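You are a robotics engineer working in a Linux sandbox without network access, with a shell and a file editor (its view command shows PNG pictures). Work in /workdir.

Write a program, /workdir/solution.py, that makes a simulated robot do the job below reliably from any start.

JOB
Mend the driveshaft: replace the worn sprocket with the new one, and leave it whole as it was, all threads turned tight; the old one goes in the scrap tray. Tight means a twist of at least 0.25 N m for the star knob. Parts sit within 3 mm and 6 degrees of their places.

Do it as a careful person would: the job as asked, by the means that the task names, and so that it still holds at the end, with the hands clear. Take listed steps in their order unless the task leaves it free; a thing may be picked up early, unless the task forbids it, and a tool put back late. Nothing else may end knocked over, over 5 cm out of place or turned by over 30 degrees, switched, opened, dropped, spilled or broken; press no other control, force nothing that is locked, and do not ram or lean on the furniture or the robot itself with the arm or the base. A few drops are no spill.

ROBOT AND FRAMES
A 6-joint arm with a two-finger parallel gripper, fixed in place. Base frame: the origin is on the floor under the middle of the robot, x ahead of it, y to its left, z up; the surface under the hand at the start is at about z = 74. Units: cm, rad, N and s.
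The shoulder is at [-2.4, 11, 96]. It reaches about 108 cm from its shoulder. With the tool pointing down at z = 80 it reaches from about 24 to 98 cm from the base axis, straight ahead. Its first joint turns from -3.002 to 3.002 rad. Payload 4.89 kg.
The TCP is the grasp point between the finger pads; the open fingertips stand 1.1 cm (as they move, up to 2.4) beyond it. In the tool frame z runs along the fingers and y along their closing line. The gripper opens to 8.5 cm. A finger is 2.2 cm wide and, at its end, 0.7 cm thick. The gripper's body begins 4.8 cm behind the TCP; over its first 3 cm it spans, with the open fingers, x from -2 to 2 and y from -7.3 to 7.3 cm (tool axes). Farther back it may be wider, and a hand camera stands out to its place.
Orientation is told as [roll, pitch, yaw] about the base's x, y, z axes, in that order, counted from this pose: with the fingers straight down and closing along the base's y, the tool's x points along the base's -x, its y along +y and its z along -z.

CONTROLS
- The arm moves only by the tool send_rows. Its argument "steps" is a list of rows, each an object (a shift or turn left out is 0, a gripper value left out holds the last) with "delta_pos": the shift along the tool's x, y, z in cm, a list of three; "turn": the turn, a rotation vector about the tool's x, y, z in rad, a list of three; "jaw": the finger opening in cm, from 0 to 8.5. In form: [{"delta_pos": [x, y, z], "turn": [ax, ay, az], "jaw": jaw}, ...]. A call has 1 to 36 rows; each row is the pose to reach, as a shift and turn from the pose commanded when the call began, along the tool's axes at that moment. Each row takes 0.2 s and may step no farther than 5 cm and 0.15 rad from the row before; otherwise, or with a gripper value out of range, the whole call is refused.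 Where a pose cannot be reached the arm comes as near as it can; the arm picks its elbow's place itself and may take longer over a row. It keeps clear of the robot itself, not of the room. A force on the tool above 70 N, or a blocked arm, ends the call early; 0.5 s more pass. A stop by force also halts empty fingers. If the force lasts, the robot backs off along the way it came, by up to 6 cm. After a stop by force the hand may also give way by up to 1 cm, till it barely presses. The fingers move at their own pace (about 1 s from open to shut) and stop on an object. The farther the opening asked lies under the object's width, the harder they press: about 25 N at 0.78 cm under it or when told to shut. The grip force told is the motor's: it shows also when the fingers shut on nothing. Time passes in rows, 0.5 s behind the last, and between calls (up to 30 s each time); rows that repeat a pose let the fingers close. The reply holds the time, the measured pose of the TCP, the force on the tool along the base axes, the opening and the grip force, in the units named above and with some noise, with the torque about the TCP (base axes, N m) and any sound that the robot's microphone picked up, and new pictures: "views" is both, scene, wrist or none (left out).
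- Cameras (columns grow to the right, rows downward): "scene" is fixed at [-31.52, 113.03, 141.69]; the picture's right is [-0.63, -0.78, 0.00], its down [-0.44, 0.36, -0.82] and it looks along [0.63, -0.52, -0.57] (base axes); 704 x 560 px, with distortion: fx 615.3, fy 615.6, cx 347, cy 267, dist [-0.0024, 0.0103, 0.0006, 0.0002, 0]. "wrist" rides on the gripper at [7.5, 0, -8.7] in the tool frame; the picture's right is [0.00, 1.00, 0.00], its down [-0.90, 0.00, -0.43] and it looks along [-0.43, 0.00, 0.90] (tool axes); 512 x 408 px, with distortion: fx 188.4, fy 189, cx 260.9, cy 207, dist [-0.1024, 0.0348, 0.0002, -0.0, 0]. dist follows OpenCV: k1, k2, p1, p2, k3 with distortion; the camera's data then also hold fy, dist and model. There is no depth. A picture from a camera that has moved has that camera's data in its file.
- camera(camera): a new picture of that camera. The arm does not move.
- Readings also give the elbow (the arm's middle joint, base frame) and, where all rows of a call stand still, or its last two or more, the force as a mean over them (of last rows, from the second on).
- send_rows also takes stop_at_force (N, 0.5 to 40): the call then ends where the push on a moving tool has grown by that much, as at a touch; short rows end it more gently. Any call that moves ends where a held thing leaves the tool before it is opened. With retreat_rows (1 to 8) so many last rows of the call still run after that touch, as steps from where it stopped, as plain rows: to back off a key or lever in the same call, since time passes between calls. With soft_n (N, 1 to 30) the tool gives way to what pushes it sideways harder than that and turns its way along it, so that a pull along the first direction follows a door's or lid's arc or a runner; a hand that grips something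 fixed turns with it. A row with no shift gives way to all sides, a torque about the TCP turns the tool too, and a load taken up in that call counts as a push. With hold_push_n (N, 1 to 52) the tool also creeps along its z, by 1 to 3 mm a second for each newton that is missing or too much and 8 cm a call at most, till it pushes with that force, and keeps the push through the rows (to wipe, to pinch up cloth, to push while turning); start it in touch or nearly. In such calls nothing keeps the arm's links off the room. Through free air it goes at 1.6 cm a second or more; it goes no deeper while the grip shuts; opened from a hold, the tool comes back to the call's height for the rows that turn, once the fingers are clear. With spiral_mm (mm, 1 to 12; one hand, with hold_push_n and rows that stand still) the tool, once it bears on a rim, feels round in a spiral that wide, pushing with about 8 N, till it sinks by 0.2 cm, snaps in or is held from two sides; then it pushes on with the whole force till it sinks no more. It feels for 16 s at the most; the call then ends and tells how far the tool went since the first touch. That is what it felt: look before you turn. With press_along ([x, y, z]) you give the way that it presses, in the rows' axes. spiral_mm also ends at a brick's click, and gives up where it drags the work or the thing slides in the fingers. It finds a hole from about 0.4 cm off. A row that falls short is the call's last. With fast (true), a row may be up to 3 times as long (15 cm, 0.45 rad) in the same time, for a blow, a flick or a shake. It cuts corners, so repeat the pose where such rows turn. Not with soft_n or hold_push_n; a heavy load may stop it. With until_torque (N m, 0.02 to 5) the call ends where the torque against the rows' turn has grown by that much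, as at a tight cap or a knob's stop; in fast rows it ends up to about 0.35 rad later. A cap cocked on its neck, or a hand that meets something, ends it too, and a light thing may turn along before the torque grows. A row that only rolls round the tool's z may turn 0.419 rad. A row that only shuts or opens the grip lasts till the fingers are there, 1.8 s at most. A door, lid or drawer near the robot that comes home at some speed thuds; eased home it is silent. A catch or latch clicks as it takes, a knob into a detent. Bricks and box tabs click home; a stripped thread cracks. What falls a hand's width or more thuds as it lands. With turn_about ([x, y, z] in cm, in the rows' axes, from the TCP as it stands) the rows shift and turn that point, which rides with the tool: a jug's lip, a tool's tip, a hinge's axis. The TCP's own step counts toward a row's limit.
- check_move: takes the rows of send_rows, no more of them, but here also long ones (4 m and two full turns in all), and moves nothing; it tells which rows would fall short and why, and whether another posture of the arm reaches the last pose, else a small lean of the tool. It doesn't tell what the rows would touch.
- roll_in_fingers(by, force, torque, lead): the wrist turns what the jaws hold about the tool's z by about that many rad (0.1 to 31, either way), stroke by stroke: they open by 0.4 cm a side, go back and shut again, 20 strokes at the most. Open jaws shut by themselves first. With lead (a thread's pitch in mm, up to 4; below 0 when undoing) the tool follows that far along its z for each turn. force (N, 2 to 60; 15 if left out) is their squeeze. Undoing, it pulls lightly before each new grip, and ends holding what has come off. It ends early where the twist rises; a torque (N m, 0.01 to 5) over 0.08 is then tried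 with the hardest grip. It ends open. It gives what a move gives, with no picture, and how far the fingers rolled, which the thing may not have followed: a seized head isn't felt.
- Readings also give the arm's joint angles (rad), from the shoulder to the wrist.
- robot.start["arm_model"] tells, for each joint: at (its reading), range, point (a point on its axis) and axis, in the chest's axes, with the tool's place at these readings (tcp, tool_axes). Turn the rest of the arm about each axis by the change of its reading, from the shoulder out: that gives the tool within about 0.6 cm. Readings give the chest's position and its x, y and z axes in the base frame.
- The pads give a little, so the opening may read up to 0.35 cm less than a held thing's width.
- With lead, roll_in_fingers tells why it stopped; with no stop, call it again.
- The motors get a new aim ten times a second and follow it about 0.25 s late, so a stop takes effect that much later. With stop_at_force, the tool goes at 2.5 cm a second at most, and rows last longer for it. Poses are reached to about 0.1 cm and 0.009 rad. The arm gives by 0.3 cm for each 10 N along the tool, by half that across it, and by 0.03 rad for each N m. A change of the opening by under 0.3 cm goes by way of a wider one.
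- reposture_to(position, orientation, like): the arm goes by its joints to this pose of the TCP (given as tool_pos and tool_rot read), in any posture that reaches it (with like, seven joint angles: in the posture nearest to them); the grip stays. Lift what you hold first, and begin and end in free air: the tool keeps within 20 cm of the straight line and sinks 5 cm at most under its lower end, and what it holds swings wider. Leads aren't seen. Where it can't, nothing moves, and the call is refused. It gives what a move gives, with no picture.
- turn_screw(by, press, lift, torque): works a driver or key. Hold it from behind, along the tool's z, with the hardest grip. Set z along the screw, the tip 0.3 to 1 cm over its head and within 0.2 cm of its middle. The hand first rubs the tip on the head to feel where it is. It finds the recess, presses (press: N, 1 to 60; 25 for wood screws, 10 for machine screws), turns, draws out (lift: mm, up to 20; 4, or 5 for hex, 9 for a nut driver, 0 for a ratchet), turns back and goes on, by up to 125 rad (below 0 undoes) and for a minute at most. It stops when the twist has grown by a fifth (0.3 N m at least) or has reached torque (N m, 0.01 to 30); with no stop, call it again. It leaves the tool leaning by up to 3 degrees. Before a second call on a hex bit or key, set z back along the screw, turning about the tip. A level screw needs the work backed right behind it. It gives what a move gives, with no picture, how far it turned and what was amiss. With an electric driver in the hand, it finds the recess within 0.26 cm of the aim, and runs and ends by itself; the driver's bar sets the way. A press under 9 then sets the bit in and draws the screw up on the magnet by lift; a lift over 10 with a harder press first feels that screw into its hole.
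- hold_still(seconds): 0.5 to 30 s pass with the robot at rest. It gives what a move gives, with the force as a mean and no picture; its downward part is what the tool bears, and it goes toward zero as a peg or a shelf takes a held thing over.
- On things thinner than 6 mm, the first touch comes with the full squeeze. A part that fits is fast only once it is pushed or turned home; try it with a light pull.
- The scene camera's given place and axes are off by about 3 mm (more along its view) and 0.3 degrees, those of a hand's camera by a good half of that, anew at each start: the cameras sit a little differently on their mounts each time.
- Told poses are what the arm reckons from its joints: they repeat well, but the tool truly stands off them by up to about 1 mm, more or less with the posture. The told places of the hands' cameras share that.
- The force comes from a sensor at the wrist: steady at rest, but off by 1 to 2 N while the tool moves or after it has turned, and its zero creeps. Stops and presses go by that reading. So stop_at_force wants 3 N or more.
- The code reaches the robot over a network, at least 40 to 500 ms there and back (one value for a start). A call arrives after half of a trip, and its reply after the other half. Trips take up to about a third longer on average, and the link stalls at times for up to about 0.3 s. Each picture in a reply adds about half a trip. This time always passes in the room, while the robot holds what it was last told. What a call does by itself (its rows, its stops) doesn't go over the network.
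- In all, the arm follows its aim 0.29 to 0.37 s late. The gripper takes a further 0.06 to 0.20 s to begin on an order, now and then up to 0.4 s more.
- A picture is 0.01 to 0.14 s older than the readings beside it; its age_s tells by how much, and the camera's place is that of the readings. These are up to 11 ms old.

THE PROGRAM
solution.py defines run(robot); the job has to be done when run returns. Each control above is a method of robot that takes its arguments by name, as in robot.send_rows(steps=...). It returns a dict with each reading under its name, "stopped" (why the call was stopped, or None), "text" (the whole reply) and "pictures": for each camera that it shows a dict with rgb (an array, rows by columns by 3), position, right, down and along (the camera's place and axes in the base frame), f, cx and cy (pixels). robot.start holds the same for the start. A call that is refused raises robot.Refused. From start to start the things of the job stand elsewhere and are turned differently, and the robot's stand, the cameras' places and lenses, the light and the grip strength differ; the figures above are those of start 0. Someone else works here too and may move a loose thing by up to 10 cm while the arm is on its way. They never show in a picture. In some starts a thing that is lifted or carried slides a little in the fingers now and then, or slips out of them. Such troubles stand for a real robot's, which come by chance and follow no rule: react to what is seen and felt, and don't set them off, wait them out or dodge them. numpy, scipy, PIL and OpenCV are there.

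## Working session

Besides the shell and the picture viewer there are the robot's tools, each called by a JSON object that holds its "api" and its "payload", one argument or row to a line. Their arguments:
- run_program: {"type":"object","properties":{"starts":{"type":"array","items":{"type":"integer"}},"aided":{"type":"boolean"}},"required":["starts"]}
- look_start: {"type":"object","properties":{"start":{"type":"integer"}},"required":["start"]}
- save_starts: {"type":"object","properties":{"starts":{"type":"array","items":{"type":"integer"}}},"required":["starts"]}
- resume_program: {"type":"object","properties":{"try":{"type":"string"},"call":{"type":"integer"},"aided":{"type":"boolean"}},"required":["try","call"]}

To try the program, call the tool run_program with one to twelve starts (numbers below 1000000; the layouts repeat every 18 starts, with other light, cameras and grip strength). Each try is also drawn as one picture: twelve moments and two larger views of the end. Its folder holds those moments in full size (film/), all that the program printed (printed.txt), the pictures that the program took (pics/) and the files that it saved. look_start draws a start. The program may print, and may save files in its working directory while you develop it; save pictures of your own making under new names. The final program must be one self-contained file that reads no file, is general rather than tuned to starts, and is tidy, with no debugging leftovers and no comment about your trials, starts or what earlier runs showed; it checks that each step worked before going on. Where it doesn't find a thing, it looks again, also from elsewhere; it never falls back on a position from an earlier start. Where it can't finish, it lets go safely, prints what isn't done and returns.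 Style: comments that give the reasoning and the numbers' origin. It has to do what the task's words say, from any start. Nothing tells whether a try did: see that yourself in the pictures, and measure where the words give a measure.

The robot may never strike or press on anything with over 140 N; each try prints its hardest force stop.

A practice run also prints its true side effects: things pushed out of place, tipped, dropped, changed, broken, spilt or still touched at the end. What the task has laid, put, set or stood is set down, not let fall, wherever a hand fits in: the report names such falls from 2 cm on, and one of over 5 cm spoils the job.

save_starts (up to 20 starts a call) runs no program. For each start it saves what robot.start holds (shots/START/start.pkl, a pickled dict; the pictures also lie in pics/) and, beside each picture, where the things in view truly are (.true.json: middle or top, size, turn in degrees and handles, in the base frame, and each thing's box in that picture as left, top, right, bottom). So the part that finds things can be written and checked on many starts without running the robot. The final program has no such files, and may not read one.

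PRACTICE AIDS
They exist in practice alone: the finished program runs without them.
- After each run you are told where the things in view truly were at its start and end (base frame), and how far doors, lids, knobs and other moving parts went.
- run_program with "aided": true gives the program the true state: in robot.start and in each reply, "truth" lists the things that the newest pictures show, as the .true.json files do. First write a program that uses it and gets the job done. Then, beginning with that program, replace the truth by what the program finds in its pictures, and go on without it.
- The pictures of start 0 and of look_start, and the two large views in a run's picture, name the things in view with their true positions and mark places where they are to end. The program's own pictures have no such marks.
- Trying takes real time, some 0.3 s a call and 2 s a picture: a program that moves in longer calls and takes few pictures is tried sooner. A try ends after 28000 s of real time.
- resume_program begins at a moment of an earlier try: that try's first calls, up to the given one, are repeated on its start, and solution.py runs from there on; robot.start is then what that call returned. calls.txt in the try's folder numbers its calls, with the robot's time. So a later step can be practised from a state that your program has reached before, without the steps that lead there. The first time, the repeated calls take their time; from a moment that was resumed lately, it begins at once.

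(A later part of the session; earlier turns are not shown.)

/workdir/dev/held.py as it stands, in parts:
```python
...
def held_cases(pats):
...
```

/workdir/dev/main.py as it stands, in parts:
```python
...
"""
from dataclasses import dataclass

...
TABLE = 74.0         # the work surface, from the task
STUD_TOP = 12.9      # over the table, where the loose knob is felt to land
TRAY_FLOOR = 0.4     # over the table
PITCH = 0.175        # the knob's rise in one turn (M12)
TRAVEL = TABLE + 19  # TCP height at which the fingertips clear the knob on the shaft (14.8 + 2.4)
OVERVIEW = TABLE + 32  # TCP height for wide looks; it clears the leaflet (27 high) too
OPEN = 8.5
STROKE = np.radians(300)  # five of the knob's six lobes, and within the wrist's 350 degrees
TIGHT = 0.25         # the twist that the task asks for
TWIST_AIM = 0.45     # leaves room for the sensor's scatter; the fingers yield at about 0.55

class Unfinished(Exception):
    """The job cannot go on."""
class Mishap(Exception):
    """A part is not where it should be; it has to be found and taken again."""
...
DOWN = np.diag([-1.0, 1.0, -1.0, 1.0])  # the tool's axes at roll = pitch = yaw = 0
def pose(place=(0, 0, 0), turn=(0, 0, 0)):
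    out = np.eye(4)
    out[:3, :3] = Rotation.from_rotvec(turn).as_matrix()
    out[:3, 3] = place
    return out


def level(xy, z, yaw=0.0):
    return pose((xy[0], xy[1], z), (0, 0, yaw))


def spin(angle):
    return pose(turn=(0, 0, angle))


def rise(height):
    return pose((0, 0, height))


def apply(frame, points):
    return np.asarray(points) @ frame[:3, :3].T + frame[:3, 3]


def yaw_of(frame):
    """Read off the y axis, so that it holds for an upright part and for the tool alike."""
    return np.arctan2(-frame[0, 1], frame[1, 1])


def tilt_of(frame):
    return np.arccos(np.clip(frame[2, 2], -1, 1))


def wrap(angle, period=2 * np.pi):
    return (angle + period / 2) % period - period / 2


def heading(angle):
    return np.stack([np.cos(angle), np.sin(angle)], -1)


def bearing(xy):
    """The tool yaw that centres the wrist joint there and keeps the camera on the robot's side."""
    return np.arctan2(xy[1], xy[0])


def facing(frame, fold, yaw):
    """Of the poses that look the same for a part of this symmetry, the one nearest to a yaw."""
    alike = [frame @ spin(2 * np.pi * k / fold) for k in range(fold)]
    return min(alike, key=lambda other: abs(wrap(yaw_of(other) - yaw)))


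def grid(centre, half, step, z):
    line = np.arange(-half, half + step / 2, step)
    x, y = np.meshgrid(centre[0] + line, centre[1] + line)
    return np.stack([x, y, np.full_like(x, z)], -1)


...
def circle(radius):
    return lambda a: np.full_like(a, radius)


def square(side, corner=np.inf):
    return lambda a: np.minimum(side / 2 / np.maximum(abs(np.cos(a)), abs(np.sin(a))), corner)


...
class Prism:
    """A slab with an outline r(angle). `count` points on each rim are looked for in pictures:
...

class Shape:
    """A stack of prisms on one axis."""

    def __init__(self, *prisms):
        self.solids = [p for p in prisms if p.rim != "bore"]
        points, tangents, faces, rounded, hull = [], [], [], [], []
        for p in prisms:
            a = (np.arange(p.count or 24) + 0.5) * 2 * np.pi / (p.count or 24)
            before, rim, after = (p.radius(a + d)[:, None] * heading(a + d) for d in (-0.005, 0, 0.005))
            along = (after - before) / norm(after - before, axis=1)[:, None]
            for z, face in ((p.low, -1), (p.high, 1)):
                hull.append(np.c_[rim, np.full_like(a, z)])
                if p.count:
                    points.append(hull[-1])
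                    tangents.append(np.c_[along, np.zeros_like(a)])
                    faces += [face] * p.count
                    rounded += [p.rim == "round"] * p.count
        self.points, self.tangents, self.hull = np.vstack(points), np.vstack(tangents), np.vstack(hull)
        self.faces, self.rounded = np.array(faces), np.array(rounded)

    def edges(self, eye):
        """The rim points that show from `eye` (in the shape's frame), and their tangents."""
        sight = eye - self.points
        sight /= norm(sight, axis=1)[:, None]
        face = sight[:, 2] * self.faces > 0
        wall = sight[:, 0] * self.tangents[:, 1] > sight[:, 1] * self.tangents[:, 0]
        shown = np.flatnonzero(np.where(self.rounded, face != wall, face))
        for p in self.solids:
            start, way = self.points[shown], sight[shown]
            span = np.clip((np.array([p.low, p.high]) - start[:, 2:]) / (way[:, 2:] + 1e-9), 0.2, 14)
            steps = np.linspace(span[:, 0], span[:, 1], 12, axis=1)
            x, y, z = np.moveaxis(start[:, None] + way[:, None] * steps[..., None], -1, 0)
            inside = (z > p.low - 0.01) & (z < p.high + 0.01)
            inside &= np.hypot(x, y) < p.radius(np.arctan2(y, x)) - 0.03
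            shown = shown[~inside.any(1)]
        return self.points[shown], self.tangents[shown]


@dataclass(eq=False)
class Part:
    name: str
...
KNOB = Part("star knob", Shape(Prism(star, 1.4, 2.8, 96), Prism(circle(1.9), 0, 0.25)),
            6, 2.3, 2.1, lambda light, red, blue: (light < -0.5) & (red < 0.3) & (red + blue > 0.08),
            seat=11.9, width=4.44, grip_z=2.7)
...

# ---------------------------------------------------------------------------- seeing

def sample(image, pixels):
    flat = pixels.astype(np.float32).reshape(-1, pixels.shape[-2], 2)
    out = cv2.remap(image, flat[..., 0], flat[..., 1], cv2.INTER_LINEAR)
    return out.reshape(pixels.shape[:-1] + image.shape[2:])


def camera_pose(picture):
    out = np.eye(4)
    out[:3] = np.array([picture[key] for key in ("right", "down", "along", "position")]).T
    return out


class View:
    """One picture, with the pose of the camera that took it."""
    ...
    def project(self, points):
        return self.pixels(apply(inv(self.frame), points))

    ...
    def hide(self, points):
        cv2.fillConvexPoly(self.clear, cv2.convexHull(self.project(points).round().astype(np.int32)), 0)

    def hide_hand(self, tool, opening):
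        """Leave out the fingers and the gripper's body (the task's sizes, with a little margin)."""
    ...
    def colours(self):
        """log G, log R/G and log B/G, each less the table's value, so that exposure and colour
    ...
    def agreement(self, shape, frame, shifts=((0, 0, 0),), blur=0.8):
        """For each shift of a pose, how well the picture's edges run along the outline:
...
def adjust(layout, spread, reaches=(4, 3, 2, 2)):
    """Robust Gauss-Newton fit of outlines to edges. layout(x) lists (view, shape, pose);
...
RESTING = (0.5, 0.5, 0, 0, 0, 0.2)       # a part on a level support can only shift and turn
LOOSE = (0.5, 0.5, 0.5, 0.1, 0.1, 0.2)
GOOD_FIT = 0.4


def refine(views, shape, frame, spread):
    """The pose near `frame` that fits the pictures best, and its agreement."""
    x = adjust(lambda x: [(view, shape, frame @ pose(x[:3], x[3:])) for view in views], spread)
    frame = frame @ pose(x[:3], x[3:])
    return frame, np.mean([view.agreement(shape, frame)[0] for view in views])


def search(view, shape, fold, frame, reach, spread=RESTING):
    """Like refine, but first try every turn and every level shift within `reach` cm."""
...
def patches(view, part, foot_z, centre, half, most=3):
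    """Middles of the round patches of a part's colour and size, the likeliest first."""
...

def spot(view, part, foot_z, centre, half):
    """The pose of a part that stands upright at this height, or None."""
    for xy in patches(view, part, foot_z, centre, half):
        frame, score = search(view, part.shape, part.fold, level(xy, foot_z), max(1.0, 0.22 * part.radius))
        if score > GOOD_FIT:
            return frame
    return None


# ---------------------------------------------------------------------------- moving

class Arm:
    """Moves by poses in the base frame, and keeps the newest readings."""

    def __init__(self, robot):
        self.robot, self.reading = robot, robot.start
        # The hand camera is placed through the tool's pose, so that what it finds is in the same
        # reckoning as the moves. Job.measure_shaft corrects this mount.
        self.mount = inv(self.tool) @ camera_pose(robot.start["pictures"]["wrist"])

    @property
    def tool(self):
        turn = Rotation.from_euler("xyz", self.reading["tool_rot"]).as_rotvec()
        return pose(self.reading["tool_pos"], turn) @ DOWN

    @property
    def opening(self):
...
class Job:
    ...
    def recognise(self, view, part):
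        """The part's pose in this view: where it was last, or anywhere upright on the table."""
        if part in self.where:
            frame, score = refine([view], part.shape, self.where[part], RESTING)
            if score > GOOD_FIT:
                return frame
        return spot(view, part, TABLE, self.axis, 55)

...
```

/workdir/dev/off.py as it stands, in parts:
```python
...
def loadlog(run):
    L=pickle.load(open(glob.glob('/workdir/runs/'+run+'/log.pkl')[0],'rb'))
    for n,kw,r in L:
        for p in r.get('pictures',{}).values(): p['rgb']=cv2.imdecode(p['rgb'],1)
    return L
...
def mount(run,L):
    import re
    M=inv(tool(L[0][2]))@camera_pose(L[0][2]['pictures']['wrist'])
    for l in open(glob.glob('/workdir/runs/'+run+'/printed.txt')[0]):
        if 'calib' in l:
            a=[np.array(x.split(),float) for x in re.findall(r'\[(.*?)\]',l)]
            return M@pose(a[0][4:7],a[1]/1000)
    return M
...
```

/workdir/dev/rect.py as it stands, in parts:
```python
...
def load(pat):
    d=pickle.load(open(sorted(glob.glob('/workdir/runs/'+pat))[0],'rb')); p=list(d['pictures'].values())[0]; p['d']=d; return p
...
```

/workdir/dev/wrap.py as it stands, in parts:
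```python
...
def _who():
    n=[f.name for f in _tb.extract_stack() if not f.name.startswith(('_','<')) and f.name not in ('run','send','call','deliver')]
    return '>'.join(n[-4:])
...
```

```bash
cd /workdir && cat > /tmp/w.py <<'E'
import sys; sys.path.insert(0,'dev')
from held import *
K2=Shape(Prism(star,1.38,2.8,96),Prism(circle(1.92),0,0.3,32),Prism(circle(1.3),.3,1.38),Prism(circle(.53),0,1.5,12,'bore'))
R={}
for run,i,w,p,v,T,c,t,h,r in held_cases(['009*','010*']):
    nominal=inv(p.grip); s_true=c[2]-(p.grip_z-h/2)
    for name,S in ([('old',p.shape),('new',K2)] if p is KNOB else [('',p.shape)]):
      for sx in (0,.03):
        f=T@nominal; sh=-np.arange(-.6,2,.1)[:,None]*f[:3,2]
        sc=v.agreement(S,f,sh,1.2); f=pose(sh[sc.argmax()])@f
        f,s=refine([v],S,f,(sx,.2,.5,0,0,.2)); e=inv(T)@f
        R.setdefault((p.name,name,sx),[]).append((e[0,3]-c[0],e[1,3]-c[1],e[2,3]-p.grip_z-s_true,s,e[0,3],e[1,3]))
for k,a in R.items():
    a=np.array(a); print(k,len(a),'\n  mean',a.mean(0),'sd',a.std(0),'\n  min',a.min(0),'max',a.max(0))
E
time python3 /tmp/w.py
```

```text
('star knob', 'old', 0) 178 
  mean [-0.01  0.    0.01  0.78 -0.    0.  ] sd [0.05 0.04 0.06 0.05 0.   0.02] 
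  min [-0.17 -0.09 -0.16  0.5  -0.   -0.06] max [0.13 0.1  0.12 0.89 0.   0.07]
('star knob', 'old', 0.03) 178 
  mean [-0.01  0.    0.01  0.78 -0.    0.  ] sd [0.05 0.04 0.06 0.05 0.01 0.02] 
  min [-0.16 -0.09 -0.16  0.5  -0.02 -0.06] max [0.12 0.1  0.12 0.89 0.02 0.07]
('star knob', 'new', 0) 178 
  mean [-0.01  0.    0.01  0.78 -0.    0.01] sd [0.05 0.04 0.06 0.05 0.   0.02] 
  min [-0.17 -0.09 -0.16  0.49 -0.   -0.06] max [0.13 0.1  0.12 0.88 0.   0.06]
('star knob', 'new', 0.03) 178 
  mean [-0.01  0.    0.01  0.78 -0.01  0.01] sd [0.05 0.04 0.06 0.05 0.01 0.02] 
  min [-0.17 -0.09 -0.16  0.48 -0.03 -0.05] max [0.11 0.11 0.12 0.87 0.02 0.06]
('spacer collar', '', 0) 79 
  mean [-0.01  0.   -0.01  0.84  0.    0.  ] sd [0.06 0.04 0.05 0.07 0.   0.01] 
  min [-0.13 -0.13 -0.14  0.67 -0.   -0.03] max [0.12 0.08 0.11 0.97 0.   0.04]
('spacer collar', '', 0.03) 79 
  mean [ 0.    0.   -0.02  0.85  0.01  0.01] sd [0.05 0.04 0.05 0.07 0.01 0.01] 
  min [-0.09 -0.12 -0.13  0.67 -0.03 -0.03] max [0.12 0.08 0.09 0.97 0.04 0.04]
('worn sprocket', '', 0) 33 
  mean [-0.    0.   -0.03  0.79  0.    0.  ] sd [0.04 0.06 0.04 0.04 0.   0.01] 
  min [-0.08 -0.1  -0.09  0.69 -0.   -0.01] max [0.08 0.1  0.05 0.85 0.   0.02]
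('worn sprocket', '', 0.03) 33 
  mean [ 0.02 -0.   -0.06  0.79  0.03  0.  ] sd [0.03 0.06 0.04 0.04 0.02 0.01] 
  min [-0.02 -0.11 -0.11  0.69  0.01 -0.02] max [0.09 0.1  0.02 0.85 0.07 0.01]
('new sprocket', '', 0) 33 
  mean [-0.01  0.   -0.01  0.81 -0.    0.  ] sd [0.04 0.05 0.04 0.13 0.   0.01] 
  min [-0.09 -0.13 -0.08  0.53 -0.   -0.01] max [0.07 0.1  0.07 0.95 0.   0.02]
('new sprocket', '', 0.03) 33 
  mean [-0.02  0.01  0.01  0.81 -0.01  0.  ] sd [0.03 0.05 0.03 0.13 0.02 0.01] 
  min [-0.1  -0.12 -0.07  0.53 -0.04 -0.01] max [0.04 0.1  0.07 0.96 0.02 0.01]
real	0m23.897s
user	0m23.660s
sys	0m0.432s
```

```bash
cd /workdir && python3 - <<'E'
s=open('dev/main.py').read()
s=s.replace('''        return self.points[shown], self.tangents[shown]''','''        shown = shown if len(shown) else [0]  # seen edge on, no rim may show
        return self.points[shown], self.tangents[shown]''')
s=s.replace('np.maximum(seen.sum(1), 0.4 * len(points))','np.maximum(seen.sum(1), 0.18 * len(shape.points))')
open('dev/main.py','w').write(s)
E
time python3 dev/t2.py
```

```text
Still running in the background as job /tmp/bash_jobs.1000/a16025519708 (pid 2712).
```

```bash
cat /tmp/bash_jobs.1000/a16025519708/stdout
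```

```text
start0 201 new sp z2.2 tilt 180 | patch [-0.25 -0.25  0.8 ] | err [-0.06 -0.03 -0.1 ] tilt 180 score 0.91  34s
start1 197 new sp z2.2 tilt 180 | patch [ 0.5  -0.25  0.8 ] | err [ 0.06 -0.01 -0.05] tilt 180 score 0.90  31s
start11 211 new sp z3.6 tilt 14 | patch [-0.25 -0.25 -1.6 ] | err [ 0.01 -0.07 -0.06] tilt 14 score 0.86  29s
start11 228 new sp z2.2 tilt 180 | patch [-0.25 -0.25  1.8 ] | err [-0.08 -0.03 -0.1 ] tilt 180 score 0.88  30s
start12 211 new sp z2.2 tilt 180 | patch [0.5 0.5 0.8] | err [ 0.11  0.02 -0.07] tilt 179 score 0.88  34s
start14 180 new sp z13.2 tilt 46 | patch [-2.5  0.5 -2.2] | NONE
start15 182 new sp z2.2 tilt 180 | patch [-0.25 -0.25  0.8 ] | err [-0.04 -0.05  0.02] tilt 180 score 0.89  36s
start16 203 new sp z2.2 tilt 180 | patch [ 0.5  -0.25  1.8 ] | err [ 0.01  0.02 -0.08] tilt 180 score 0.91  71s
start2 227 new sp z3.1 tilt 9 | patch [-0.25  0.5  -0.1 ] | err [ 0.01 -0.01  0.02] tilt 9 score 0.87  65s
start2 244 new sp z3.5 tilt 13 | patch [-0.25  0.5  -1.5 ] | err [-0.01 -0.04  0.06] tilt 13 score 0.86  61s
start3 216 new sp z13.0 tilt 22 | patch [ 0.5  0.5 -1. ] | err [ 0.   -0.04 -0.04] tilt 22 score 0.84  51s
start6 194 new sp z2.2 tilt 180 | patch [-0.25 -0.25  1.8 ] | err [0.04 0.04 0.04] tilt 180 score 0.90  49s
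start9 195 new sp z2.2 tilt 180 | patch [-0.25  0.5   0.8 ] | err [-0.05  0.02 -0.04] tilt 180 score 0.91  43s
start0 123 spacer z1.0 tilt 180 | patch [-0.1 -0.1  0. ] | err [ 0.02  0.06 -0.12] tilt 174 score 0.92  12s
start11 107 spacer z12.2 tilt 28 | patch [ 0.18 -0.1  -0.2 ] | err [ 0.02 -0.03 -0.03] tilt 153 score 0.90  15s
start11 123 spacer z1.0 tilt 180 | patch [0.18 0.18 0.  ] | err [ 0.03 -0.05 -0.15] tilt 176 score 0.95  12s
start14 127 spacer z1.0 tilt 180 | patch [0.18 0.45 0.  ] | err [ 0.12  0.01 -0.25] tilt 7 score 0.94  14s
start16 111 spacer z10.9 tilt 0 | patch [-0.1 -0.1  1.1] | err [-0.01 -0.02 -0.11] tilt 179 score 0.95  22s
start16 127 spacer z1.0 tilt 180 | patch [0.18 0.18 0.  ] | err [ 0.17  0.03 -0.16] tilt 172 score 0.95  27s
start17 112 spacer z1.0 tilt 180 | patch [-0.1   0.18  0.  ] | err [ 0.06  0.02 -0.12] tilt 6 score 0.94  32s
start2 130 spacer z11.9 tilt 22 | patch [-0.1 -0.1  0.1] | err [-0.05  0.01 -0.  ] tilt 161 score 0.85  40s
start3 129 spacer z1.0 tilt 180 | patch [0.18 0.18 0.  ] | err [ 0.02 -0.14  0.02] tilt 8 score 0.93  30s
start6 131 spacer z3.0 tilt 31 | patch [-0.1 -0.1  0. ] | err [-0.    0.04 -0.22] tilt 32 score 0.75  26s
start9 130 spacer z1.0 tilt 180 | patch [-0.1   0.18  0.  ] | err [ 0.05 -0.09 -0.05] tilt 173 score 0.95  21s
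start1 92 star k z1.4 tilt 180 | patch [ 5.24  9.84 -0.4 ] | err [ 4.52  8.72 -2.3 ] tilt 100 score 0.42  17s
start12 97 star k z2.2 tilt 90 | patch [ 0.35 -0.51 -0.2 ] | err [ 0.1  -0.09 -0.01] tilt 61 score 0.53  16s
start14 104 star k z2.2 tilt 90 | patch [ 0.06  0.35 -0.2 ] | err [-0.01  0.22 -0.11] tilt 58 score 0.60  20s
start15 92 star k z1.9 tilt 168 | patch None | NONE
start17 89 star k z1.4 tilt 180 | patch None | NONE
start2 90 star k z14.3 tilt 0 | patch [0.06 0.06 0.7 ] | err [-0.05  0.04  0.  ] tilt 0 score 0.83  49s
start2 106 star k z1.4 tilt 180 | patch [ 4.95 10.12 -0.4 ] | err [4.37 9.38 0.06] tilt 62 score 0.44  44s
start3 92 star k z2.2 tilt 90 | patch [ 0.35 -0.51 -0.2 ] | err [ 0.06  0.06 -0.02] tilt 90 score 0.59  34s
start6 97 star k z2.2 tilt 90 | patch [ 0.35 -0.23 -0.2 ] | err [-0.06 -0.01  0.11] tilt 90 score 0.54  30s
start0 149 worn s z2.7 tilt 5 | patch [ 0.33  0.33 -1.7 ] | err [ 0.03 -0.01 -0.01] tilt 4 score 0.73  26s
start0 177 worn s z2.6 tilt 180 | patch [0.33 0.33 0.4 ] | err [0.03 0.01 0.03] tilt 178 score 0.71  32s
start11 157 worn s z2.8 tilt 5 | patch [ 0.33  0.33 -1.8 ] | err [-0.03  0.01 -0.12] tilt 5 score 0.70  27s
start11 174 worn s z2.6 tilt 0 | patch [ 0.33  0.33 -1.6 ] | err [-0.02 -0.07 -0.02] tilt 0 score 0.75  27s
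start14 150 worn s z3.7 tilt 15 | patch [-0.41  1.06 -1.7 ] | err [-0.06  0.11  0.06] tilt 15 score 0.72  53s
start15 137 worn s z2.8 tilt 5 | patch [ 0.33  0.33 -1.8 ] | err [ 0.02 -0.03  0.05] tilt 5 score 0.66  28s
start16 150 worn s z2.7 tilt 5 | patch [ 0.33  0.33 -1.7 ] | err [-0.04  0.04 -0.04] tilt 5 score 0.71  67s
start16 178 worn s z2.6 tilt 0 | patch [ 0.33  0.33 -1.6 ] | err [ 0.01 -0.02  0.01] tilt 1 score 0.74  65s
start17 149 worn s z13.4 tilt 41 | patch [ 1.06 -1.15 -2.4 ] | err [0.01 0.03 0.07] tilt 41 score 0.59  88s
start2 163 worn s z2.7 tilt 5 | patch [ 0.33  0.33 -1.7 ] | err [-0.05  0.01  0.1 ] tilt 5 score 0.68  65s
start2 180 worn s z3.9 tilt 12 | patch [ 0.33 -0.41 -1.9 ] | err [ 0.03 -0.05  0.06] tilt 12 score 0.61  63s
start2 197 worn s z4.4 tilt 18 | patch [ 0.33 -0.41 -2.4 ] | err [-0.02 -0.08  0.02] tilt 17 score 0.59  64s
start3 165 worn s z4.0 tilt 13 | patch [ 0.33  0.33 -2.  ] | err [0.03 0.02 0.05] tilt 12 score 0.66  45s
start3 182 worn s z2.8 tilt 5 | patch [ 0.33  0.33 -1.8 ] | err [-0.01 -0.   -0.  ] tilt 4 score 0.68  41s
start6 168 worn s z2.4 tilt 176 | patch [0.33 0.33 0.6 ] | err [-0.01  0.04  0.12] tilt 176 score 0.71  48s
```

```bash
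cd /workdir && python3 - <<'E'
s=open('dev/main.py').read()
def rep(a,b):
    global s
    assert s.count(a)==1,(s.count(a),a)
    s=s.replace(a,b)
def between(a,b,new):
    global s
    i=s.index(a); j=s.index(b,i) if b else len(s); s=s[:i]+new+s[j:]
rep('''def rise(height):''','''def pitch(angle):
    return pose(turn=(0, angle, 0))


def rise(height):''')
between('class Shape:','# ---------------------------------------------------------------------------- seeing','''class Shape:
    """A stack of prisms on one axis."""

    def __init__(self, *prisms):
        self.solids = [p for p in prisms if p.rim != "bore"]
        points, tangents, faces, rounded, self.hulls = [], [], [], [], []
        for p in prisms:
            a = (np.arange(p.count or 24) + 0.5) * 2 * np.pi / (p.count or 24)
            before, rim, after = (p.radius(a + d)[:, None] * heading(a + d) for d in (-0.005, 0, 0.005))
            along = np.c_[(after - before) / norm(after - before, axis=1)[:, None], 0 * a]
            rims = np.r_[np.c_[rim, 0 * a + p.low], np.c_[rim, 0 * a + p.high]]
            self.hulls.append(rims)
            if p.count:
                points.append(rims)
                tangents += [along, along]
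                faces += [-1] * p.count + [1] * p.count
                rounded += [p.rim == "round"] * 2 * p.count
        self.points, self.tangents, self.hull = np.vstack(points), np.vstack(tangents), np.vstack(self.hulls)
        self.faces, self.rounded = np.array(faces), np.array(rounded)
        self.middle = np.array([0, 0, self.hull[:, 2].max() / 2])

    def edges(self, eye):
        """The rim points that show from `eye` (in the shape's frame), and their tangents."""
        sight = eye - self.points
        sight /= norm(sight, axis=1)[:, None]
        face = sight[:, 2] * self.faces > 0
        wall = sight[:, 0] * self.tangents[:, 1] > sight[:, 1] * self.tangents[:, 0]
        shown = np.flatnonzero(np.where(self.rounded, face != wall, face))
        for p in self.solids:
            start, way = self.points[shown], sight[shown]
            span = np.clip((np.array([p.low, p.high]) - start[:, 2:]) / (way[:, 2:] + 1e-9), 0.2, 14)
            steps = np.linspace(span[:, 0], span[:, 1], 12, axis=1)
            x, y, z = np.moveaxis(start[:, None] + way[:, None] * steps[..., None], -1, 0)
            inside = (z > p.low - 0.01) & (z < p.high + 0.01)
            inside &= np.hypot(x, y) < p.radius(np.arctan2(y, x)) - 0.03
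            shown = shown[~inside.any(1)]
        shown = shown if len(shown) else [0]  # seen edge on, no rim may show
        return self.points[shown], self.tangents[shown]

    def rested(self, frame, floor):
        """The pose raised or lowered till the shape just touches a floor."""
        return rise(floor - apply(frame, self.hull)[:, 2].min()) @ frame


@dataclass(eq=False)
class Part:
    name: str
    shape: Shape
    fold: int            # it looks the same so many times in a turn
    radius: float        # of the patch of colour that it makes from above,
    patch_z: float       # and that patch's height over its foot
    colour: callable     # a test on (light, red, blue): see View.colours
    seat: float = 0.0    # its foot's height over the table when it is on the shaft
    width: float = 0.0   # the opening that holds it
    grip_z: float = 0.0  # TCP over its foot: the fingertips then end 0.5 over what is below them
    good: float = 0.5    # the least agreement with a picture that counts as seeing it

    def grip(self, turn=0.0, lean=0.0):
        """The tool's pose in the part's frame. It leans about the pads' contact, 1 beyond the
        TCP, and stands back by what the fingertips' corners then dip."""
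        back = 1 + 0.4 * abs(np.sin(2 * lean))
        return rise(self.grip_z - 1) @ spin(turn) @ pitch(lean) @ rise(back) @ DOWN

    def alike(self, frame, count=None):
        count = count or self.fold
        return [frame @ spin(2 * np.pi * k / count) for k in range(count)]


# Sizes are those that fit close pictures of the parts from several sides. The colour limits lie
# about halfway between each part's colour and the table's or the next most similar part's.
KNOB = Part("star knob", Shape(Prism(star, 1.38, 2.8, 96), Prism(circle(1.3), 0.3, 1.38),
                               Prism(circle(1.92), 0, 0.3, 32), Prism(circle(0.53), 0, 1.5, 12, "bore")),
            6, 2.3, 2.1, lambda light, red, blue: (light < -0.5) & (red < 0.3) & (red + blue > 0.08),
            seat=11.9, width=4.44, grip_z=2.7)
COLLAR = Part("spacer collar", Shape(Prism(circle(2.14), 0, 1.98, 48), Prism(square(2.52), 0, 2, 40, "bore")),
              4, 2.2, 1.3, lambda light, red, blue: (blue < -0.4) & (red < 0.7),
              seat=9.9, width=4.37, grip_z=2.65)
HUB, BORE = Prism(circle(2.57), 1.8, 4.3, 48, "sharp"), Prism(square(2.51), 0, 4.4, 48, "bore")
NEW = Part("new sprocket", Shape(Prism(teeth, 0, 1.8, 160, "sharp"), HUB, BORE),
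           4, 6.0, 1.8, lambda light, red, blue: (light > 0.25) & (red < 0.25) & (blue > -0.12),
           seat=5.5, width=5.11, grip_z=4.55, good=0.42)
WORN = Part("worn sprocket", Shape(Prism(worn_teeth, 0, 1.8, 160, "sharp"), HUB, BORE),
            4, 5.9, 1.8, lambda light, red, blue: (blue < -0.12) & (red > 0.13) & (red < 0.55),
            seat=5.5, width=5.11, grip_z=4.55, good=0.4)
TRAY = Part("scrap tray", Shape(Prism(square(20.1, 13.7), 0, 3.0, 120, "sharp")),
            4, 11.0, 2.0, lambda light, red, blue: (red > 0.58) & (blue > -0.4))
# The shaft's foot plate, with the stack that hides some of it. The shaft is square to it.
PLATE = Part("foot plate", Shape(Prism(square(14.84), 0, 0.82, 120, "sharp"),
                                 Prism(circle(6.7), 5.5, 7.3), Prism(circle(2.8), 7.3, 14.9)), 4, 8.4, 0.8, None)
# What stays when the parts are off: the plate with its bolts, the bearing and the shaft.
STAND = Shape(Prism(square(14.84), 0, 0.9, 4), Prism(square(10), 0, 3, 4),
              Prism(circle(3.6), 0, 5.5), Prism(circle(1.7), 0, 11.4), Prism(circle(0.6), 0, STUD_TOP))


''')
rep('''GOOD_FIT = 0.4
''','''IN_FINGERS = (0, 0.2, 0.5, 0, 0, 0.2)     # it slides down the pads, but not across them
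''')
between('def refine(views','def search(views','''def refine(views, shape, frame, spread, yaw=0.0):
    """The pose near `frame` that fits the pictures best, and its agreement. `spread` tells how
    far it may shift along and turn about level axes with this yaw."""
    axes = level(frame[:2, 3], frame[2, 3], yaw)

    def moved(x):
        return axes @ pose(x[:3], x[3:]) @ inv(axes) @ frame

    fitted = moved(adjust(lambda x: [(view, shape, moved(x)) for view in views], spread))
    return fitted, np.mean([view.agreement(shape, fitted)[0] for view in views])


''')
between('def spot(view','# ---------------------------------------------------------------------------- moving','''def spot(view, part, foot_z, centre, half):
    """The pose of a part that stands upright at this height, or None."""
    for place in patches([view], part, [foot_z + part.patch_z], centre, half):
        frame, score = search([view], part.shape, turns(level(place, foot_z), part), max(1.0, 0.22 * part.radius))
        if score > part.good:
            return frame
    return None


def spot_fallen(views, part, place, floor):
    """The pose and agreement of a part that lies here in any way. Most likely it rests flat on
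    the floor, so any other pose has to fit clearly better."""
    flat = [part.shape.rested(pose(place) @ pitch(tilt), floor) for tilt in (0, np.pi)]
    fits = [search(views, part.shape, turns(frame, part), 1.2) for frame in flat]
    k = np.arange(160) + 0.5  # directions spread evenly over the sphere, 16 degrees apart
    tilts = [spin(a) @ pitch(b) for a, b in zip(2.39996 * k, np.arccos(1 - k / 80))]
    frames = [frame for tilt in tilts for frame in turns(pose(place) @ tilt @ rise(-1.3), part)[:8]]
    frame, _ = search(views, part.shape, frames, 1.0, LOOSE, best=16)
    frame, score = search(views, part.shape, turns(frame, part), 0.2, LOOSE)
    frame, score = max(fits + [(frame, score - 0.04)], key=lambda fit: fit[1])
    if part is COLLAR and frame[2, 2] < 0:  # its two ends are alike
        frame = frame @ pose(2 * part.shape.middle, (np.pi, 0, 0))
    return frame, score


''')
between('# ---------------------------------------------------------------------------- moving',None,'''# ---------------------------------------------------------------------------- the table

class Ground:
    """A map of the table round the shaft, in cells of 0.5 cm."""

    def __init__(self, centre):
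        self.places = grid(centre, 60, 0.5, TABLE)
        self.bare = np.zeros(self.places.shape[:2], np.uint8)  # as last seen
        self.table = np.zeros_like(self.bare)                  # known to be table, bare or not

    def cells(self, points):
        cells = np.round((np.asarray(points)[..., :2] - self.places[0, 0, :2]) / 0.5)
        return np.clip(cells, 0, len(self.bare) - 1).astype(np.int32)

    def at(self, layer, points):
        cells = self.cells(points)
        return layer[cells[..., 1], cells[..., 0]]

    def note(self, view):
        light, red, blue = view.colours()
        bare = (light > -0.75) & (light < 0.35) & (abs(red + blue) < 0.11) & (abs(red - blue) < 0.12)
        pixels = view.project(self.places)
        seen = sample(view.clear, pixels) > 0.99
        self.bare[seen] = sample(cv2.medianBlur(bare.astype(np.uint8), 5), pixels)[seen]
        self.table |= cv2.morphologyEx(self.bare, cv2.MORPH_OPEN, np.ones((9, 9), np.uint8))

    def note_under(self, frame, radius):
        self.table[norm(self.places[..., :2] - frame[:2, 3], axis=-1) < radius] = 1

    def unknown(self):
        """How deep each cell lies in what is not table: the leaflet, or beyond the edge.
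        Spots of up to 15 cm, which a loose part would make, do not count."""
        disc = cv2.getStructuringElement(cv2.MORPH_ELLIPSE, (31, 31))
        return 0.5 * cv2.distanceTransform(1 - cv2.morphologyEx(self.table, cv2.MORPH_CLOSE, disc), cv2.DIST_L2, 5)

    def heights(self, things):
        """Top of what stands in each cell. The unknown is taken to rise as the leaflet does."""
        top = np.clip(2.7 * self.unknown(), 0, 27)
        for shape, frame in things:
            for hull in shape.hulls:
                points, layer = apply(frame, hull), np.zeros_like(top)
                cv2.drawContours(layer, [cv2.convexHull(self.cells(points))], 0, points[:, 2].max() - TABLE,
                                 2 if shape is TRAY.shape else cv2.FILLED)
                top = np.maximum(top, layer)
        return TABLE + top

    def free_place(self, heights, wish, radius):
        """The place nearest to `wish` with that much bare table all round, or nearly."""
        free = np.pad(self.bare & (heights == TABLE), 1)
        room = 0.5 * cv2.distanceTransform(free, cv2.DIST_L2, 5)[1:-1, 1:-1]
        cost = norm(self.places[..., :2] - wish, axis=-1) + 12 * np.maximum(radius - room, 0)
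        best = np.unravel_index(cost.argmin(), cost.shape)
        if room[best] < 7:
            raise Unfinished("there is no free place on the table")
        return self.places[best][:2]


# ---------------------------------------------------------------------------- moving

def posture(tool):
    """The span from shoulder to wrist that a tool pose takes, and the last joint's angle (which
    grows anticlockwise from above). The lengths are those of robot.start["arm_model"]."""
    wrist = tool[:3, 3] - 24.2 * tool[:3, 2] - (6, 0, 96)
    side = np.r_[heading(bearing(wrist) + np.arccos(min(13.4 / norm(wrist[:2]), 1))), 0]
    link = np.cross(side, tool[:3, 2])
    link /= norm(link) + 1e-9
    return norm(wrist + 10 * link - 13.4 * side), np.arctan2(tool[:3, 1] @ link, tool[:3, 0] @ link)


def reachable(tool):
    """The arm spans 81.7 when straight, and the last joint ends at 3.05."""
    span, wound = posture(tool)
    return 24 < span < 80.7 and abs(wound) < 2.95


def over(xy, z, turn=0.0):
    """The tool pointing down there, or leaning out by as little as its reach demands."""
    out = bearing(xy)
    for radius in np.arange(max(norm(xy), 45), 0, -1):
        for lean in np.arange(0, 0.6, 0.05):
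            tool = level(radius * heading(out), z, out) @ pitch(-lean) @ spin(turn) @ DOWN
            if reachable(tool):
                return tool
    raise Unfinished("the arm does not reach that high")


def hand_points(opening):
    """The underside of the hand in the tool's frame: fingers, body, wrist and camera."""
    pad = opening / 2
    quarter = [(1.1, pad, 2.1), (1.1, pad + 0.9, 2.1), (0, pad + 0.9, 2.1), (1.2, pad + 2, 0), (1.4, pad + 3.5, -2),
               (2, 7.3, -4.8), (2, 0, -4.8), (4, 4, -9), (4, 4, -16), (5.5, 5.5, -24), (5.5, 5.5, -31)]
    camera = [(x, y, -6.7) for x in (5.5, 8, 10.5) for y in (-3, 0, 3)]
    return np.array([(x * a, y * b, z) for x, y, z in quarter for a in (-1, 1) for b in (-1, 1)] + camera)


class Arm:
    """Moves by poses in the base frame, and keeps the newest readings."""

    def __init__(self, robot):
        self.robot, self.reading = robot, robot.start
        # The hand camera is placed through the tool's pose, so that what it finds is in the same
        # reckoning as the moves. Job.measure_shaft corrects this mount.
        self.mount = inv(self.tool) @ camera_pose(robot.start["pictures"]["wrist"])

    @property
    def tool(self):
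        turn = Rotation.from_euler("xyz", self.reading["tool_rot"]).as_rotvec()
        return pose(self.reading["tool_pos"], turn) @ DOWN

    @property
    def wound(self):
        return posture(self.tool)[1]

    @property
    def opening(self):
        return self.reading["width"]

    def send(self, rows, **options):
        """Run rows; tell whether they ran to their end."""
        self.reading = self.robot.send_rows(steps=rows, **options)
        return not self.reading["stopped"]

    def move(self, goal, pace=4.0, touch=None):
        """Go straight to a pose, at most `pace` cm a row; with `touch`, stop at that force."""
        # A wide turn is made first, on the spot, and the way round that the last joint allows.
        swing = posture(goal)[1] - self.wound
        rolls = np.linspace(0, swing, int(abs(swing) / 0.3) + 2)[1:]
        if abs(swing) > 1 and not self.send([{"turn": [0, 0, -a]} for a in rolls]):
            return False
        way = inv(self.tool) @ goal
        shift, turn = way[:3, 3], Rotation.from_matrix(way[:3, :3]).as_rotvec()
        rows = max(norm(shift) / pace, norm(turn) / 0.148, 0.5)
        if rows > 24:
            return self.move(self.tool @ pose(shift / 2, turn / 2), pace, touch) and self.move(goal, pace, touch)
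        if touch:
            shares = np.linspace(0, 1, int(np.ceil(rows)) + 1)[1:]
        else:  # ease in and out, which is 1.5 times the mean speed at the middle
            shares = np.linspace(0, 1, int(np.ceil(1.5 * rows)) + 1)[1:]
            shares = shares ** 2 * (3 - 2 * shares)
        steps = [{"delta_pos": (s * shift).tolist(), "turn": (s * turn).tolist()} for s in shares]
        return self.send(steps, **({"stop_at_force": touch} if touch else {}))

    def settle(self, goal):
        """A move ends up to 0.1 cm to the side; short ones after it take most of that out."""
        for _ in range(3):
            if norm(self.tool[:2, 3] - goal[:2, 3]) > 0.06:
                self.move(goal)

    def jaw(self, opening):
        self.send([{"jaw": float(opening)}] * 3)

    def screw(self, axis_xy, angle, lead=PITCH, **options):
        """Turn about an upright axis, anticlockwise from above, rising as the thread does."""
        tool, steps = self.tool, []
        for a in np.linspace(0, angle, int(abs(angle) / 0.148) + 2)[1:]:
            there = level(axis_xy, lead * a / (2 * np.pi), a) @ inv(level(axis_xy, 0)) @ tool
            steps.append({"delta_pos": (inv(tool) @ there)[:3, 3].tolist(), "turn": (a * tool[2, :3]).tolist()})
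        return self.send(steps, **options)

    def wait(self, seconds=0.5):
        self.reading = self.robot.hold_still(seconds=seconds)
        return self.reading

    def twist(self, count):
        """Mean torque about the vertical. With the knob in the grip, one reading scatters by 0.2."""
        return np.mean([self.wait()["ft_torque"][2] for _ in range(count)])

    def look(self):
        """A picture from the hand, after a still row, so that its age does not matter."""
        self.send([{"delta_pos": [0, 0, 0]}], views="wrist")
        view = View(self.reading["pictures"]["wrist"], self.tool @ self.mount)
        view.hide_hand(self.tool, self.opening)
        return view

    def look_from_room(self):
        picture = self.robot.camera(camera="scene")["pictures"]["scene"]
        return View(picture, camera_pose(picture))


# ---------------------------------------------------------------------------- the job

class Job:
    def __init__(self, robot):
        self.arm = Arm(robot)
        self.shaft = None    # the pose of the shaft's foot on the table
        self.ground = None
        self.where = {}      # each part's pose when it was last seen
        self.fallen = set()  # parts that may lie in any way
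        self.held = None     # the part in the fingers,
        self.in_hand = None  # and its pose in the tool's frame

    @property
    def axis(self):
        return self.shaft[:2, 3]

    def seat(self, part):
        return self.shaft @ rise(part.seat)

    def on_shaft(self, frame):
        return norm(frame[:2, 3] - self.axis) < 0.6 and tilt_of(frame) < 0.15

    def in_tray(self, place, margin):
        """The tray is 19.4 wide inside."""
        return TRAY in self.where and abs(apply(inv(self.where[TRAY]), place)[:2]).max() < 9.7 - margin

    def heights(self, but=None):
        things = [(part.shape, frame) for part, frame in self.where.items() if part is not but]
        return self.ground.heights(things + [(STAND, self.shaft)])

    # ------------------------------------------------------------------ getting about

    def check_grip(self):
        """The fingers are told to shut well under the part's width, so they close in if it goes."""
        if self.held and self.arm.opening < self.held.width - 1.1:
            part, self.held = self.held, None
            self.where[part] = self.arm.tool @ self.in_hand
            self.fallen.add(part)
            self.arm.jaw(OPEN)
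            raise Mishap(f"the {part.name} slipped out of the fingers")

    def move(self, goal, pace=4.0, touch=None):
        """Arm.move with checks; only a move with `touch` may end early."""
        arrived = self.arm.move(goal, pace, touch)
        why = self.arm.reading["stopped"]
        if why and self.held:
            self.arm.wait()
        self.check_grip()
        if why and not touch:
            raise Mishap(f"the arm was stopped ({why})")
        if arrived and norm(self.arm.tool[:3, 3] - goal[:3, 3]) > 1.5:
            raise Mishap(f"the arm does not reach {goal[:3, 3].round(1)}")
        return arrived

    def aloft(self, tool):
        """The pose raised, if need be, till the fingers or what they hold clear the shaft."""
        if self.held:
            low = apply(tool @ self.in_hand, self.held.shape.hull)[:, 2].min()
            return rise(max(TABLE + STUD_TOP + 1.5 - low, 0)) @ tool
        return rise(max(TRAVEL - tool[2, 3], 0)) @ tool

    def lift(self):
        tool = self.arm.tool
        if self.aloft(tool)[2, 3] - tool[2, 3] < 0.3:
            return
        if not self.held or norm(tool[:2, 3] - self.axis) > 12:
            self.move(self.aloft(tool), 3.0)
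        elif not self.move(self.aloft(tool), 0.5, touch=15):
            raise Mishap(f"the {self.held.name} catches on the shaft")

    def travel(self, goal):
        """Up to a clear height, then across to over a pose."""
        self.lift()
        tool, goal = self.arm.tool, self.aloft(goal)
        shifted = pose(goal[:3, 3] - tool[:3, 3]) @ tool
        if self.held and norm(tool[:2, 3] - self.axis) < 3 and reachable(shifted):
            self.move(shifted)  # a load is turned over the bare table, not over the shaft
        self.move(goal)

    def look(self):
        view = self.arm.look()
        self.check_grip()
        return view

    def look_past(self):
        """A look for other things than the held part, which is left out of it."""
        view = self.look()
        if self.held:
            view.hide(apply(self.arm.tool @ self.in_hand, self.held.shape.hull * 1.1))
        return view

    def look_round(self, xy, z):
        """Three looks at one place; the camera stands 7.5 off the axis about which the hand turns."""
        views = []
        for turn in (1.6, 0, -1.6):
            self.travel(over(xy, z, turn))
            views.append(self.look())
        return views

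    # ------------------------------------------------------------------ finding the shaft

    def stacks(self, view):
        """Places where the worn sprocket's brown shows with the knob's black over it."""
        dark = KNOB.colour(*view.colours()).astype(np.float32)
        places = patches([view], WORN, [TABLE + WORN.seat + WORN.patch_z], (0, 0), 105, most=5)
        return [place[:2] for place in places if 30 < norm(place[:2]) < 100
                and sample(dark, view.project(grid(place, 1.5, 0.5, TABLE + KNOB.seat + 2.5))).mean() > 0.2]

    def find_shaft(self):
        ahead = bearing(self.arm.tool[:2, 3])
        for swing in (None, 0, 0.6, -0.6, -1.2, 0, 1.2):
            if swing is None:
                view = self.arm.look_from_room()
            else:
                self.travel(over(55 * heading(ahead + swing), OVERVIEW))
                view = self.look()
            for xy in self.stacks(view):
                # From 12 cm short of it, the camera also sees the table on the robot's side.
                self.travel(over(xy - 12 * heading(bearing(xy)), OVERVIEW))
                overview = self.look()
                plate, score = search([overview], PLATE.shape, turns(level(xy, TABLE), PLATE), 2.5)
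                if score > PLATE.good and self.measure_shaft(plate):
                    return view, overview
        raise Unfinished("the drive shaft was not found")

    def measure_shaft(self, plate):
        """Fit the shaft's place and the camera's mount together. An error of the mount turns with
        the hand and the shaft does not, so looks from three sides tell the two apart."""
        views = self.look_round(plate[:2, 3], TRAVEL)
        knob, _ = search(views[1:2], KNOB.shape, turns(plate @ rise(KNOB.seat), KNOB), 1.0)

        def poses(x):
            return [level(knob[:2, 3] + x[:2], frame[2, 3], yaw_of(frame) + turn)
                    for frame, turn in ((plate, x[2]), (knob, x[3]))]

        def layout(x):
            # Shifting the world by the inverse of the camera's error gives the same picture.
            return [(view, part.shape, view.frame @ inv(view.frame @ pose(x[4:7], x[7:])) @ frame)
                    for view in views for part, frame in zip((PLATE, KNOB), poses(x))]

        # The task puts the mount's error at about 0.2 cm and 0.2 degrees.
        x = adjust(layout, [1, 1, 0.2, 0.2] + [0.25] * 3 + [0.004] * 3, reaches=(7, 5, 3, 2, 2))
        if np.mean([view.agreement(shape, frame)[0] for view, shape, frame in layout(x)]) < PLATE.good:
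            return False
        self.arm.mount = self.arm.mount @ pose(x[4:7], x[7:])
        self.shaft, knob = poses(x)
        self.where = {WORN: self.seat(WORN), COLLAR: self.seat(COLLAR), KNOB: knob}
        return True

    def survey(self):
        """Nothing is taken apart before all that the job needs has been seen."""
        self.arm.jaw(OPEN)
        views = self.find_shaft()
        self.ground = Ground(self.axis)
        self.ground.note_under(self.shaft, 12)
        for view in views:
            self.ground.note(view)
        for part in (TRAY, NEW):
            if not self.recognise(views[-1], part):
                self.find(part)
            self.ground.note_under(self.where[part], part.radius + 3)

    # ------------------------------------------------------------------ finding loose things

    def recognise(self, view, part):
        """Tell whether the part shows where it was last, or anywhere upright on the table."""
        if part in self.fallen:
            return False
        frame, score = refine([view], part.shape, self.where[part], RESTING) if part in self.where else (None, 0)
        if score < part.good:
            frame = spot(view, part, TABLE, self.axis, 55)
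        if frame is not None:
            self.where[part] = frame
        return frame is not None

    def wide_views(self, part):
        """From over the part's last place, from the room, and from round the shaft."""
        last = [self.where[part][:2, 3]] if part in self.where else []
        ring = [self.axis + 24 * heading(bearing(self.axis) + a) for a in (np.pi, 1.7, -1.7, 0)]
        for xy in last + [None] + ring:
            if xy is None:
                yield self.arm.look_from_room()
            else:
                self.travel(over(xy, OVERVIEW))
                view = self.look()
                self.ground.note(view)
                yield view

    def examine(self, part, xy):
        """Tell whether the part lies about here, in whatever way, and note its pose."""
        self.travel(over(xy, TRAVEL + 3))
        if self.recognise(self.look(), part):
            return True
        if part is TRAY:
            return False
        views = self.look_round(xy, TRAVEL + 3)
        for place in patches(views, part, TABLE + np.arange(1.0, 16), xy, 12, most=2):
            floor = TABLE + TRAY_FLOOR * self.in_tray(place, 0) + part.seat * (norm(place[:2] - self.axis) < 1.5)
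            frame, score = spot_fallen(views, part, place, floor)
            if score > part.good:
                self.where[part] = frame
                self.fallen.discard(part)
                return True
        return False

    def find(self, part):
        if part in self.where:
            self.travel(over(self.where[part][:2, 3], TRAVEL))
            if self.recognise(self.look(), part):
                return
        tried = []
        for view in self.wide_views(part):
            for place in patches([view], part, [TABLE + part.patch_z], self.axis, 55):
                new = all(norm(place - other) > 4 for other in tried)
                if new and not self.ground.at(self.ground.unknown(), place):  # the leaflet shows parts too
                    tried.append(place)
                    if self.examine(part, place[:2]):
                        return
        raise Unfinished(f"the {part.name} was not found")

    # ------------------------------------------------------------------ taking

    def strain(self, tool, part, heights):
        """How awkward a pose is for the hand round a part; infinite if it cannot be taken."""
        lean = np.arccos(np.clip(-tool[2, 2], -1, 1))
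        if lean > 1.0 or not reachable(tool) or not reachable(rise(max(TRAVEL + 1 - tool[2, 3], 0)) @ tool):
            return np.inf
        points = apply(tool, hand_points(part.width + PLAY))
        if (points[:, 2] < self.ground.at(heights, points)).any():
            return np.inf
        return lean + lean ** 2 + abs(tool[2, 1]) + 0.1 * abs(posture(tool)[1])

    def easiest(self, goals):
        """Of poses for the held part that would serve alike, the best one for the arm."""
        heights = self.heights(but=self.held)
        strains = [self.strain(goal @ inv(self.in_hand), self.held, heights) for goal in goals]
        if min(strains) == np.inf:
            raise Mishap(f"with this grip the {self.held.name} cannot be brought to its place")
        return goals[np.argmin(strains)]

    def plan_grip(self, part, goals):
        """The grip that suits both the part's present pose and one of its next."""
        heights, best, least = self.heights(but=part), None, np.inf
        grips = [part.grip(turn, lean) for turn in np.radians(np.arange(0, 360, 60 if part is KNOB else 15))
                 for lean in np.radians(np.arange(-180, 180, 5))
                 if abs(lean) < 1 or part is KNOB]
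        starts = [self.strain(self.where[part] @ grip, part, heights) for grip in grips]
        for k in np.argsort(starts):
            if starts[k] < least:
                total = starts[k] + min(self.strain(goal @ grips[k], part, heights) for goal in goals)
                best, least = (grips[k], total) if total < least else (best, least)
        if best is None:
            raise Unfinished(f"the {part.name} lies so that it cannot be gripped")
        return best

    def close_on(self, part):
        """1.6 under the width is the full squeeze, with travel left to show a loss."""
        self.arm.jaw(part.width - 1.6)
        if abs(self.arm.opening - part.width) > 0.7:
            self.arm.jaw(part.width + PLAY)
            self.fallen.add(part)
            raise Mishap(f"the fingers did not close on the {part.name}")
        self.held, self.in_hand = part, inv(self.arm.tool) @ self.where[part]

    def release(self):
        part, self.held = self.held, None
        self.where[part] = self.arm.tool @ self.in_hand
        self.arm.jaw(part.width + PLAY)

    def still_there(self, part):
        before = self.where[part]
        return self.recognise(self.look(), part) and norm((self.where[part] - before)[:3]) < 0.7

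    def take(self, part, goals):
        """Someone may move the part while the hand is on its way, so look again at each stage."""
        grip = self.plan_grip(part, goals)
        self.travel(self.where[part] @ grip @ rise(-4.5))
        self.arm.jaw(part.width + PLAY)
        for back, pace, touch in ((4.5, 3.0, None), (0, 0.5, 8)):
            arrived = self.move(self.where[part] @ grip @ rise(-back), pace, touch)
            if not arrived or not self.still_there(part):
                self.move(self.arm.tool @ rise(back - 4.5))
                if not arrived:
                    self.fallen.add(part)
                raise Mishap(f"the {part.name} is not where it was seen")
        self.arm.settle(self.where[part] @ grip)
        self.close_on(part)
        # While it still stands on its support, one picture tells just how it sits in the fingers.
        frame, score = refine([self.look()], part.shape, self.where[part], RESTING)
        if score > part.good:
            self.in_hand = inv(self.arm.tool) @ frame
        self.lift()

    # ------------------------------------------------------------------ putting

    def measure_held(self):
        """See how far the part has slid in the fingers; tell whether it shows there as it should."""
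        view, part, tool = self.look(), self.held, self.arm.tool
        slid = [rise(-down) @ tool @ self.in_hand for down in np.arange(-1.2, 2, 0.1)]
        start = max(slid, key=lambda frame: view.agreement(part.shape, frame, blur=1.2)[0])
        frame, score = refine([view], part.shape, start, IN_FINGERS, yaw_of(tool))
        if score > part.good - 0.08:  # the fingers hide its sides
            self.in_hand = inv(tool) @ frame
        return score > part.good - 0.08

    def held_pose(self):
        if not self.measure_held():
            raise Mishap(f"the {self.held.name} has shifted in the fingers")
        return self.arm.tool @ self.in_hand

    def set_down(self, goal):
        """Lower the held part till its support is felt, and let go if that is where it should be."""
        part = self.held
        self.measure_held()
        self.move(rise(6) @ goal @ inv(self.in_hand), 3.0)  # over anything that may lie there
        if self.move(rise(1.0) @ goal @ inv(self.in_hand), 0.5, touch=6):
            self.move(rise(-0.8) @ goal @ inv(self.in_hand), 0.15, touch=4)
        self.measure_held()
        if (self.arm.tool @ self.in_hand)[2, 3] > goal[2, 3] + 0.6:
            raise Mishap(f"something is in the way of the {part.name}")
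        self.release()
        self.where[part] = goal
        self.move(self.arm.tool @ rise(-4), 2.0)

    def parking(self, part):
        """Poses on bare table in front of the shaft, with room for the hand (8.5). A part that
        lies on its head is first laid on its side, for the hand turns it by a quarter at most."""
        tilt = tilt_of(self.where[part])
        room = 8.5 if tilt < 1 else 12
        place = self.ground.free_place(self.heights(but=part), self.axis - 12 * heading(bearing(self.axis)), room)
        goals = part.alike(level(place, TABLE), 12)
        if tilt > 2.2:
            goals = [part.shape.rested(frame, TABLE) for goal in goals
                     for frame in part.alike(goal @ pitch(np.pi / 2))]
        return goals

    def park(self, part):
        self.travel(self.easiest(self.parking(part)) @ inv(self.in_hand))
        self.ground.note(self.look_past())
        goal = self.easiest(self.parking(part))
        self.travel(goal @ inv(self.in_hand))
        self.set_down(goal)
        if tilt_of(goal) > 1:
            self.fallen.add(part)
        elif not self.still_there(part):
            raise Mishap(f"the {part.name} does not stand where it was set")

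    def tray_middle(self, part):
        return part.alike(self.where[TRAY] @ rise(TRAY_FLOOR), 24)

    def scrap(self, part):
        for _ in range(4):
            goal = self.easiest(self.tray_middle(part))
            self.travel(goal @ inv(self.in_hand))
            if not self.recognise(self.look_past(), TRAY):
                break
            if norm(self.where[TRAY][:2, 3] - goal[:2, 3]) < 1:
                self.set_down(goal)
                return self.check_scrap()
        self.park(part)
        self.find(TRAY)
        raise Mishap("the scrap tray is not where it was seen")

    def check_scrap(self):
        self.find(TRAY)
        frame = spot(self.look(), WORN, TABLE + TRAY_FLOOR, self.where[TRAY][:2, 3], 12)
        if frame is None or not self.in_tray(frame[:3, 3], 5.5):
            raise Mishap("the worn sprocket does not show in the tray")
        self.where[WORN] = frame

    def line_up(self, goal):
        """Bring the held part to 0.6 over the stud, and see that it is there."""
        target = rise(TABLE + STUD_TOP + 0.6 - goal[2, 3]) @ goal
        self.held_pose()
        self.travel(target @ inv(self.in_hand))
        for _ in range(3):
            self.held_pose()
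            self.move(target @ inv(self.in_hand), 0.3, touch=8)
            self.arm.settle(target @ inv(self.in_hand))
            off = inv(target) @ self.held_pose()
            if norm(off[:2, 3]) < 0.1 and abs(yaw_of(off)) < 0.025:
                return
        raise Mishap(f"the {self.held.name} does not line up with the shaft")

    def seats(self, part):
        return part.alike(self.seat(part))

    def slide_on(self, part):
        """Put a square bore over the shaft, whose 0.25 chamfer takes up what error is left."""
        seat = self.easiest(self.seats(part))
        for _ in range(2):
            self.line_up(seat)
            self.move(rise(-0.6) @ seat @ inv(self.in_hand), 0.35, touch=12)
            if self.held_pose()[2, 3] < seat[2, 3] + 0.3:
                break
        else:
            raise Mishap(f"the {part.name} does not go down the shaft")
        self.release()
        self.check_seated(part, [self.look()])

    def check_seated(self, part, views):
        """The shaft centres and squares the part, so only its height is in doubt."""
        start = level(self.axis, TABLE + part.seat, yaw_of(self.where[part]))
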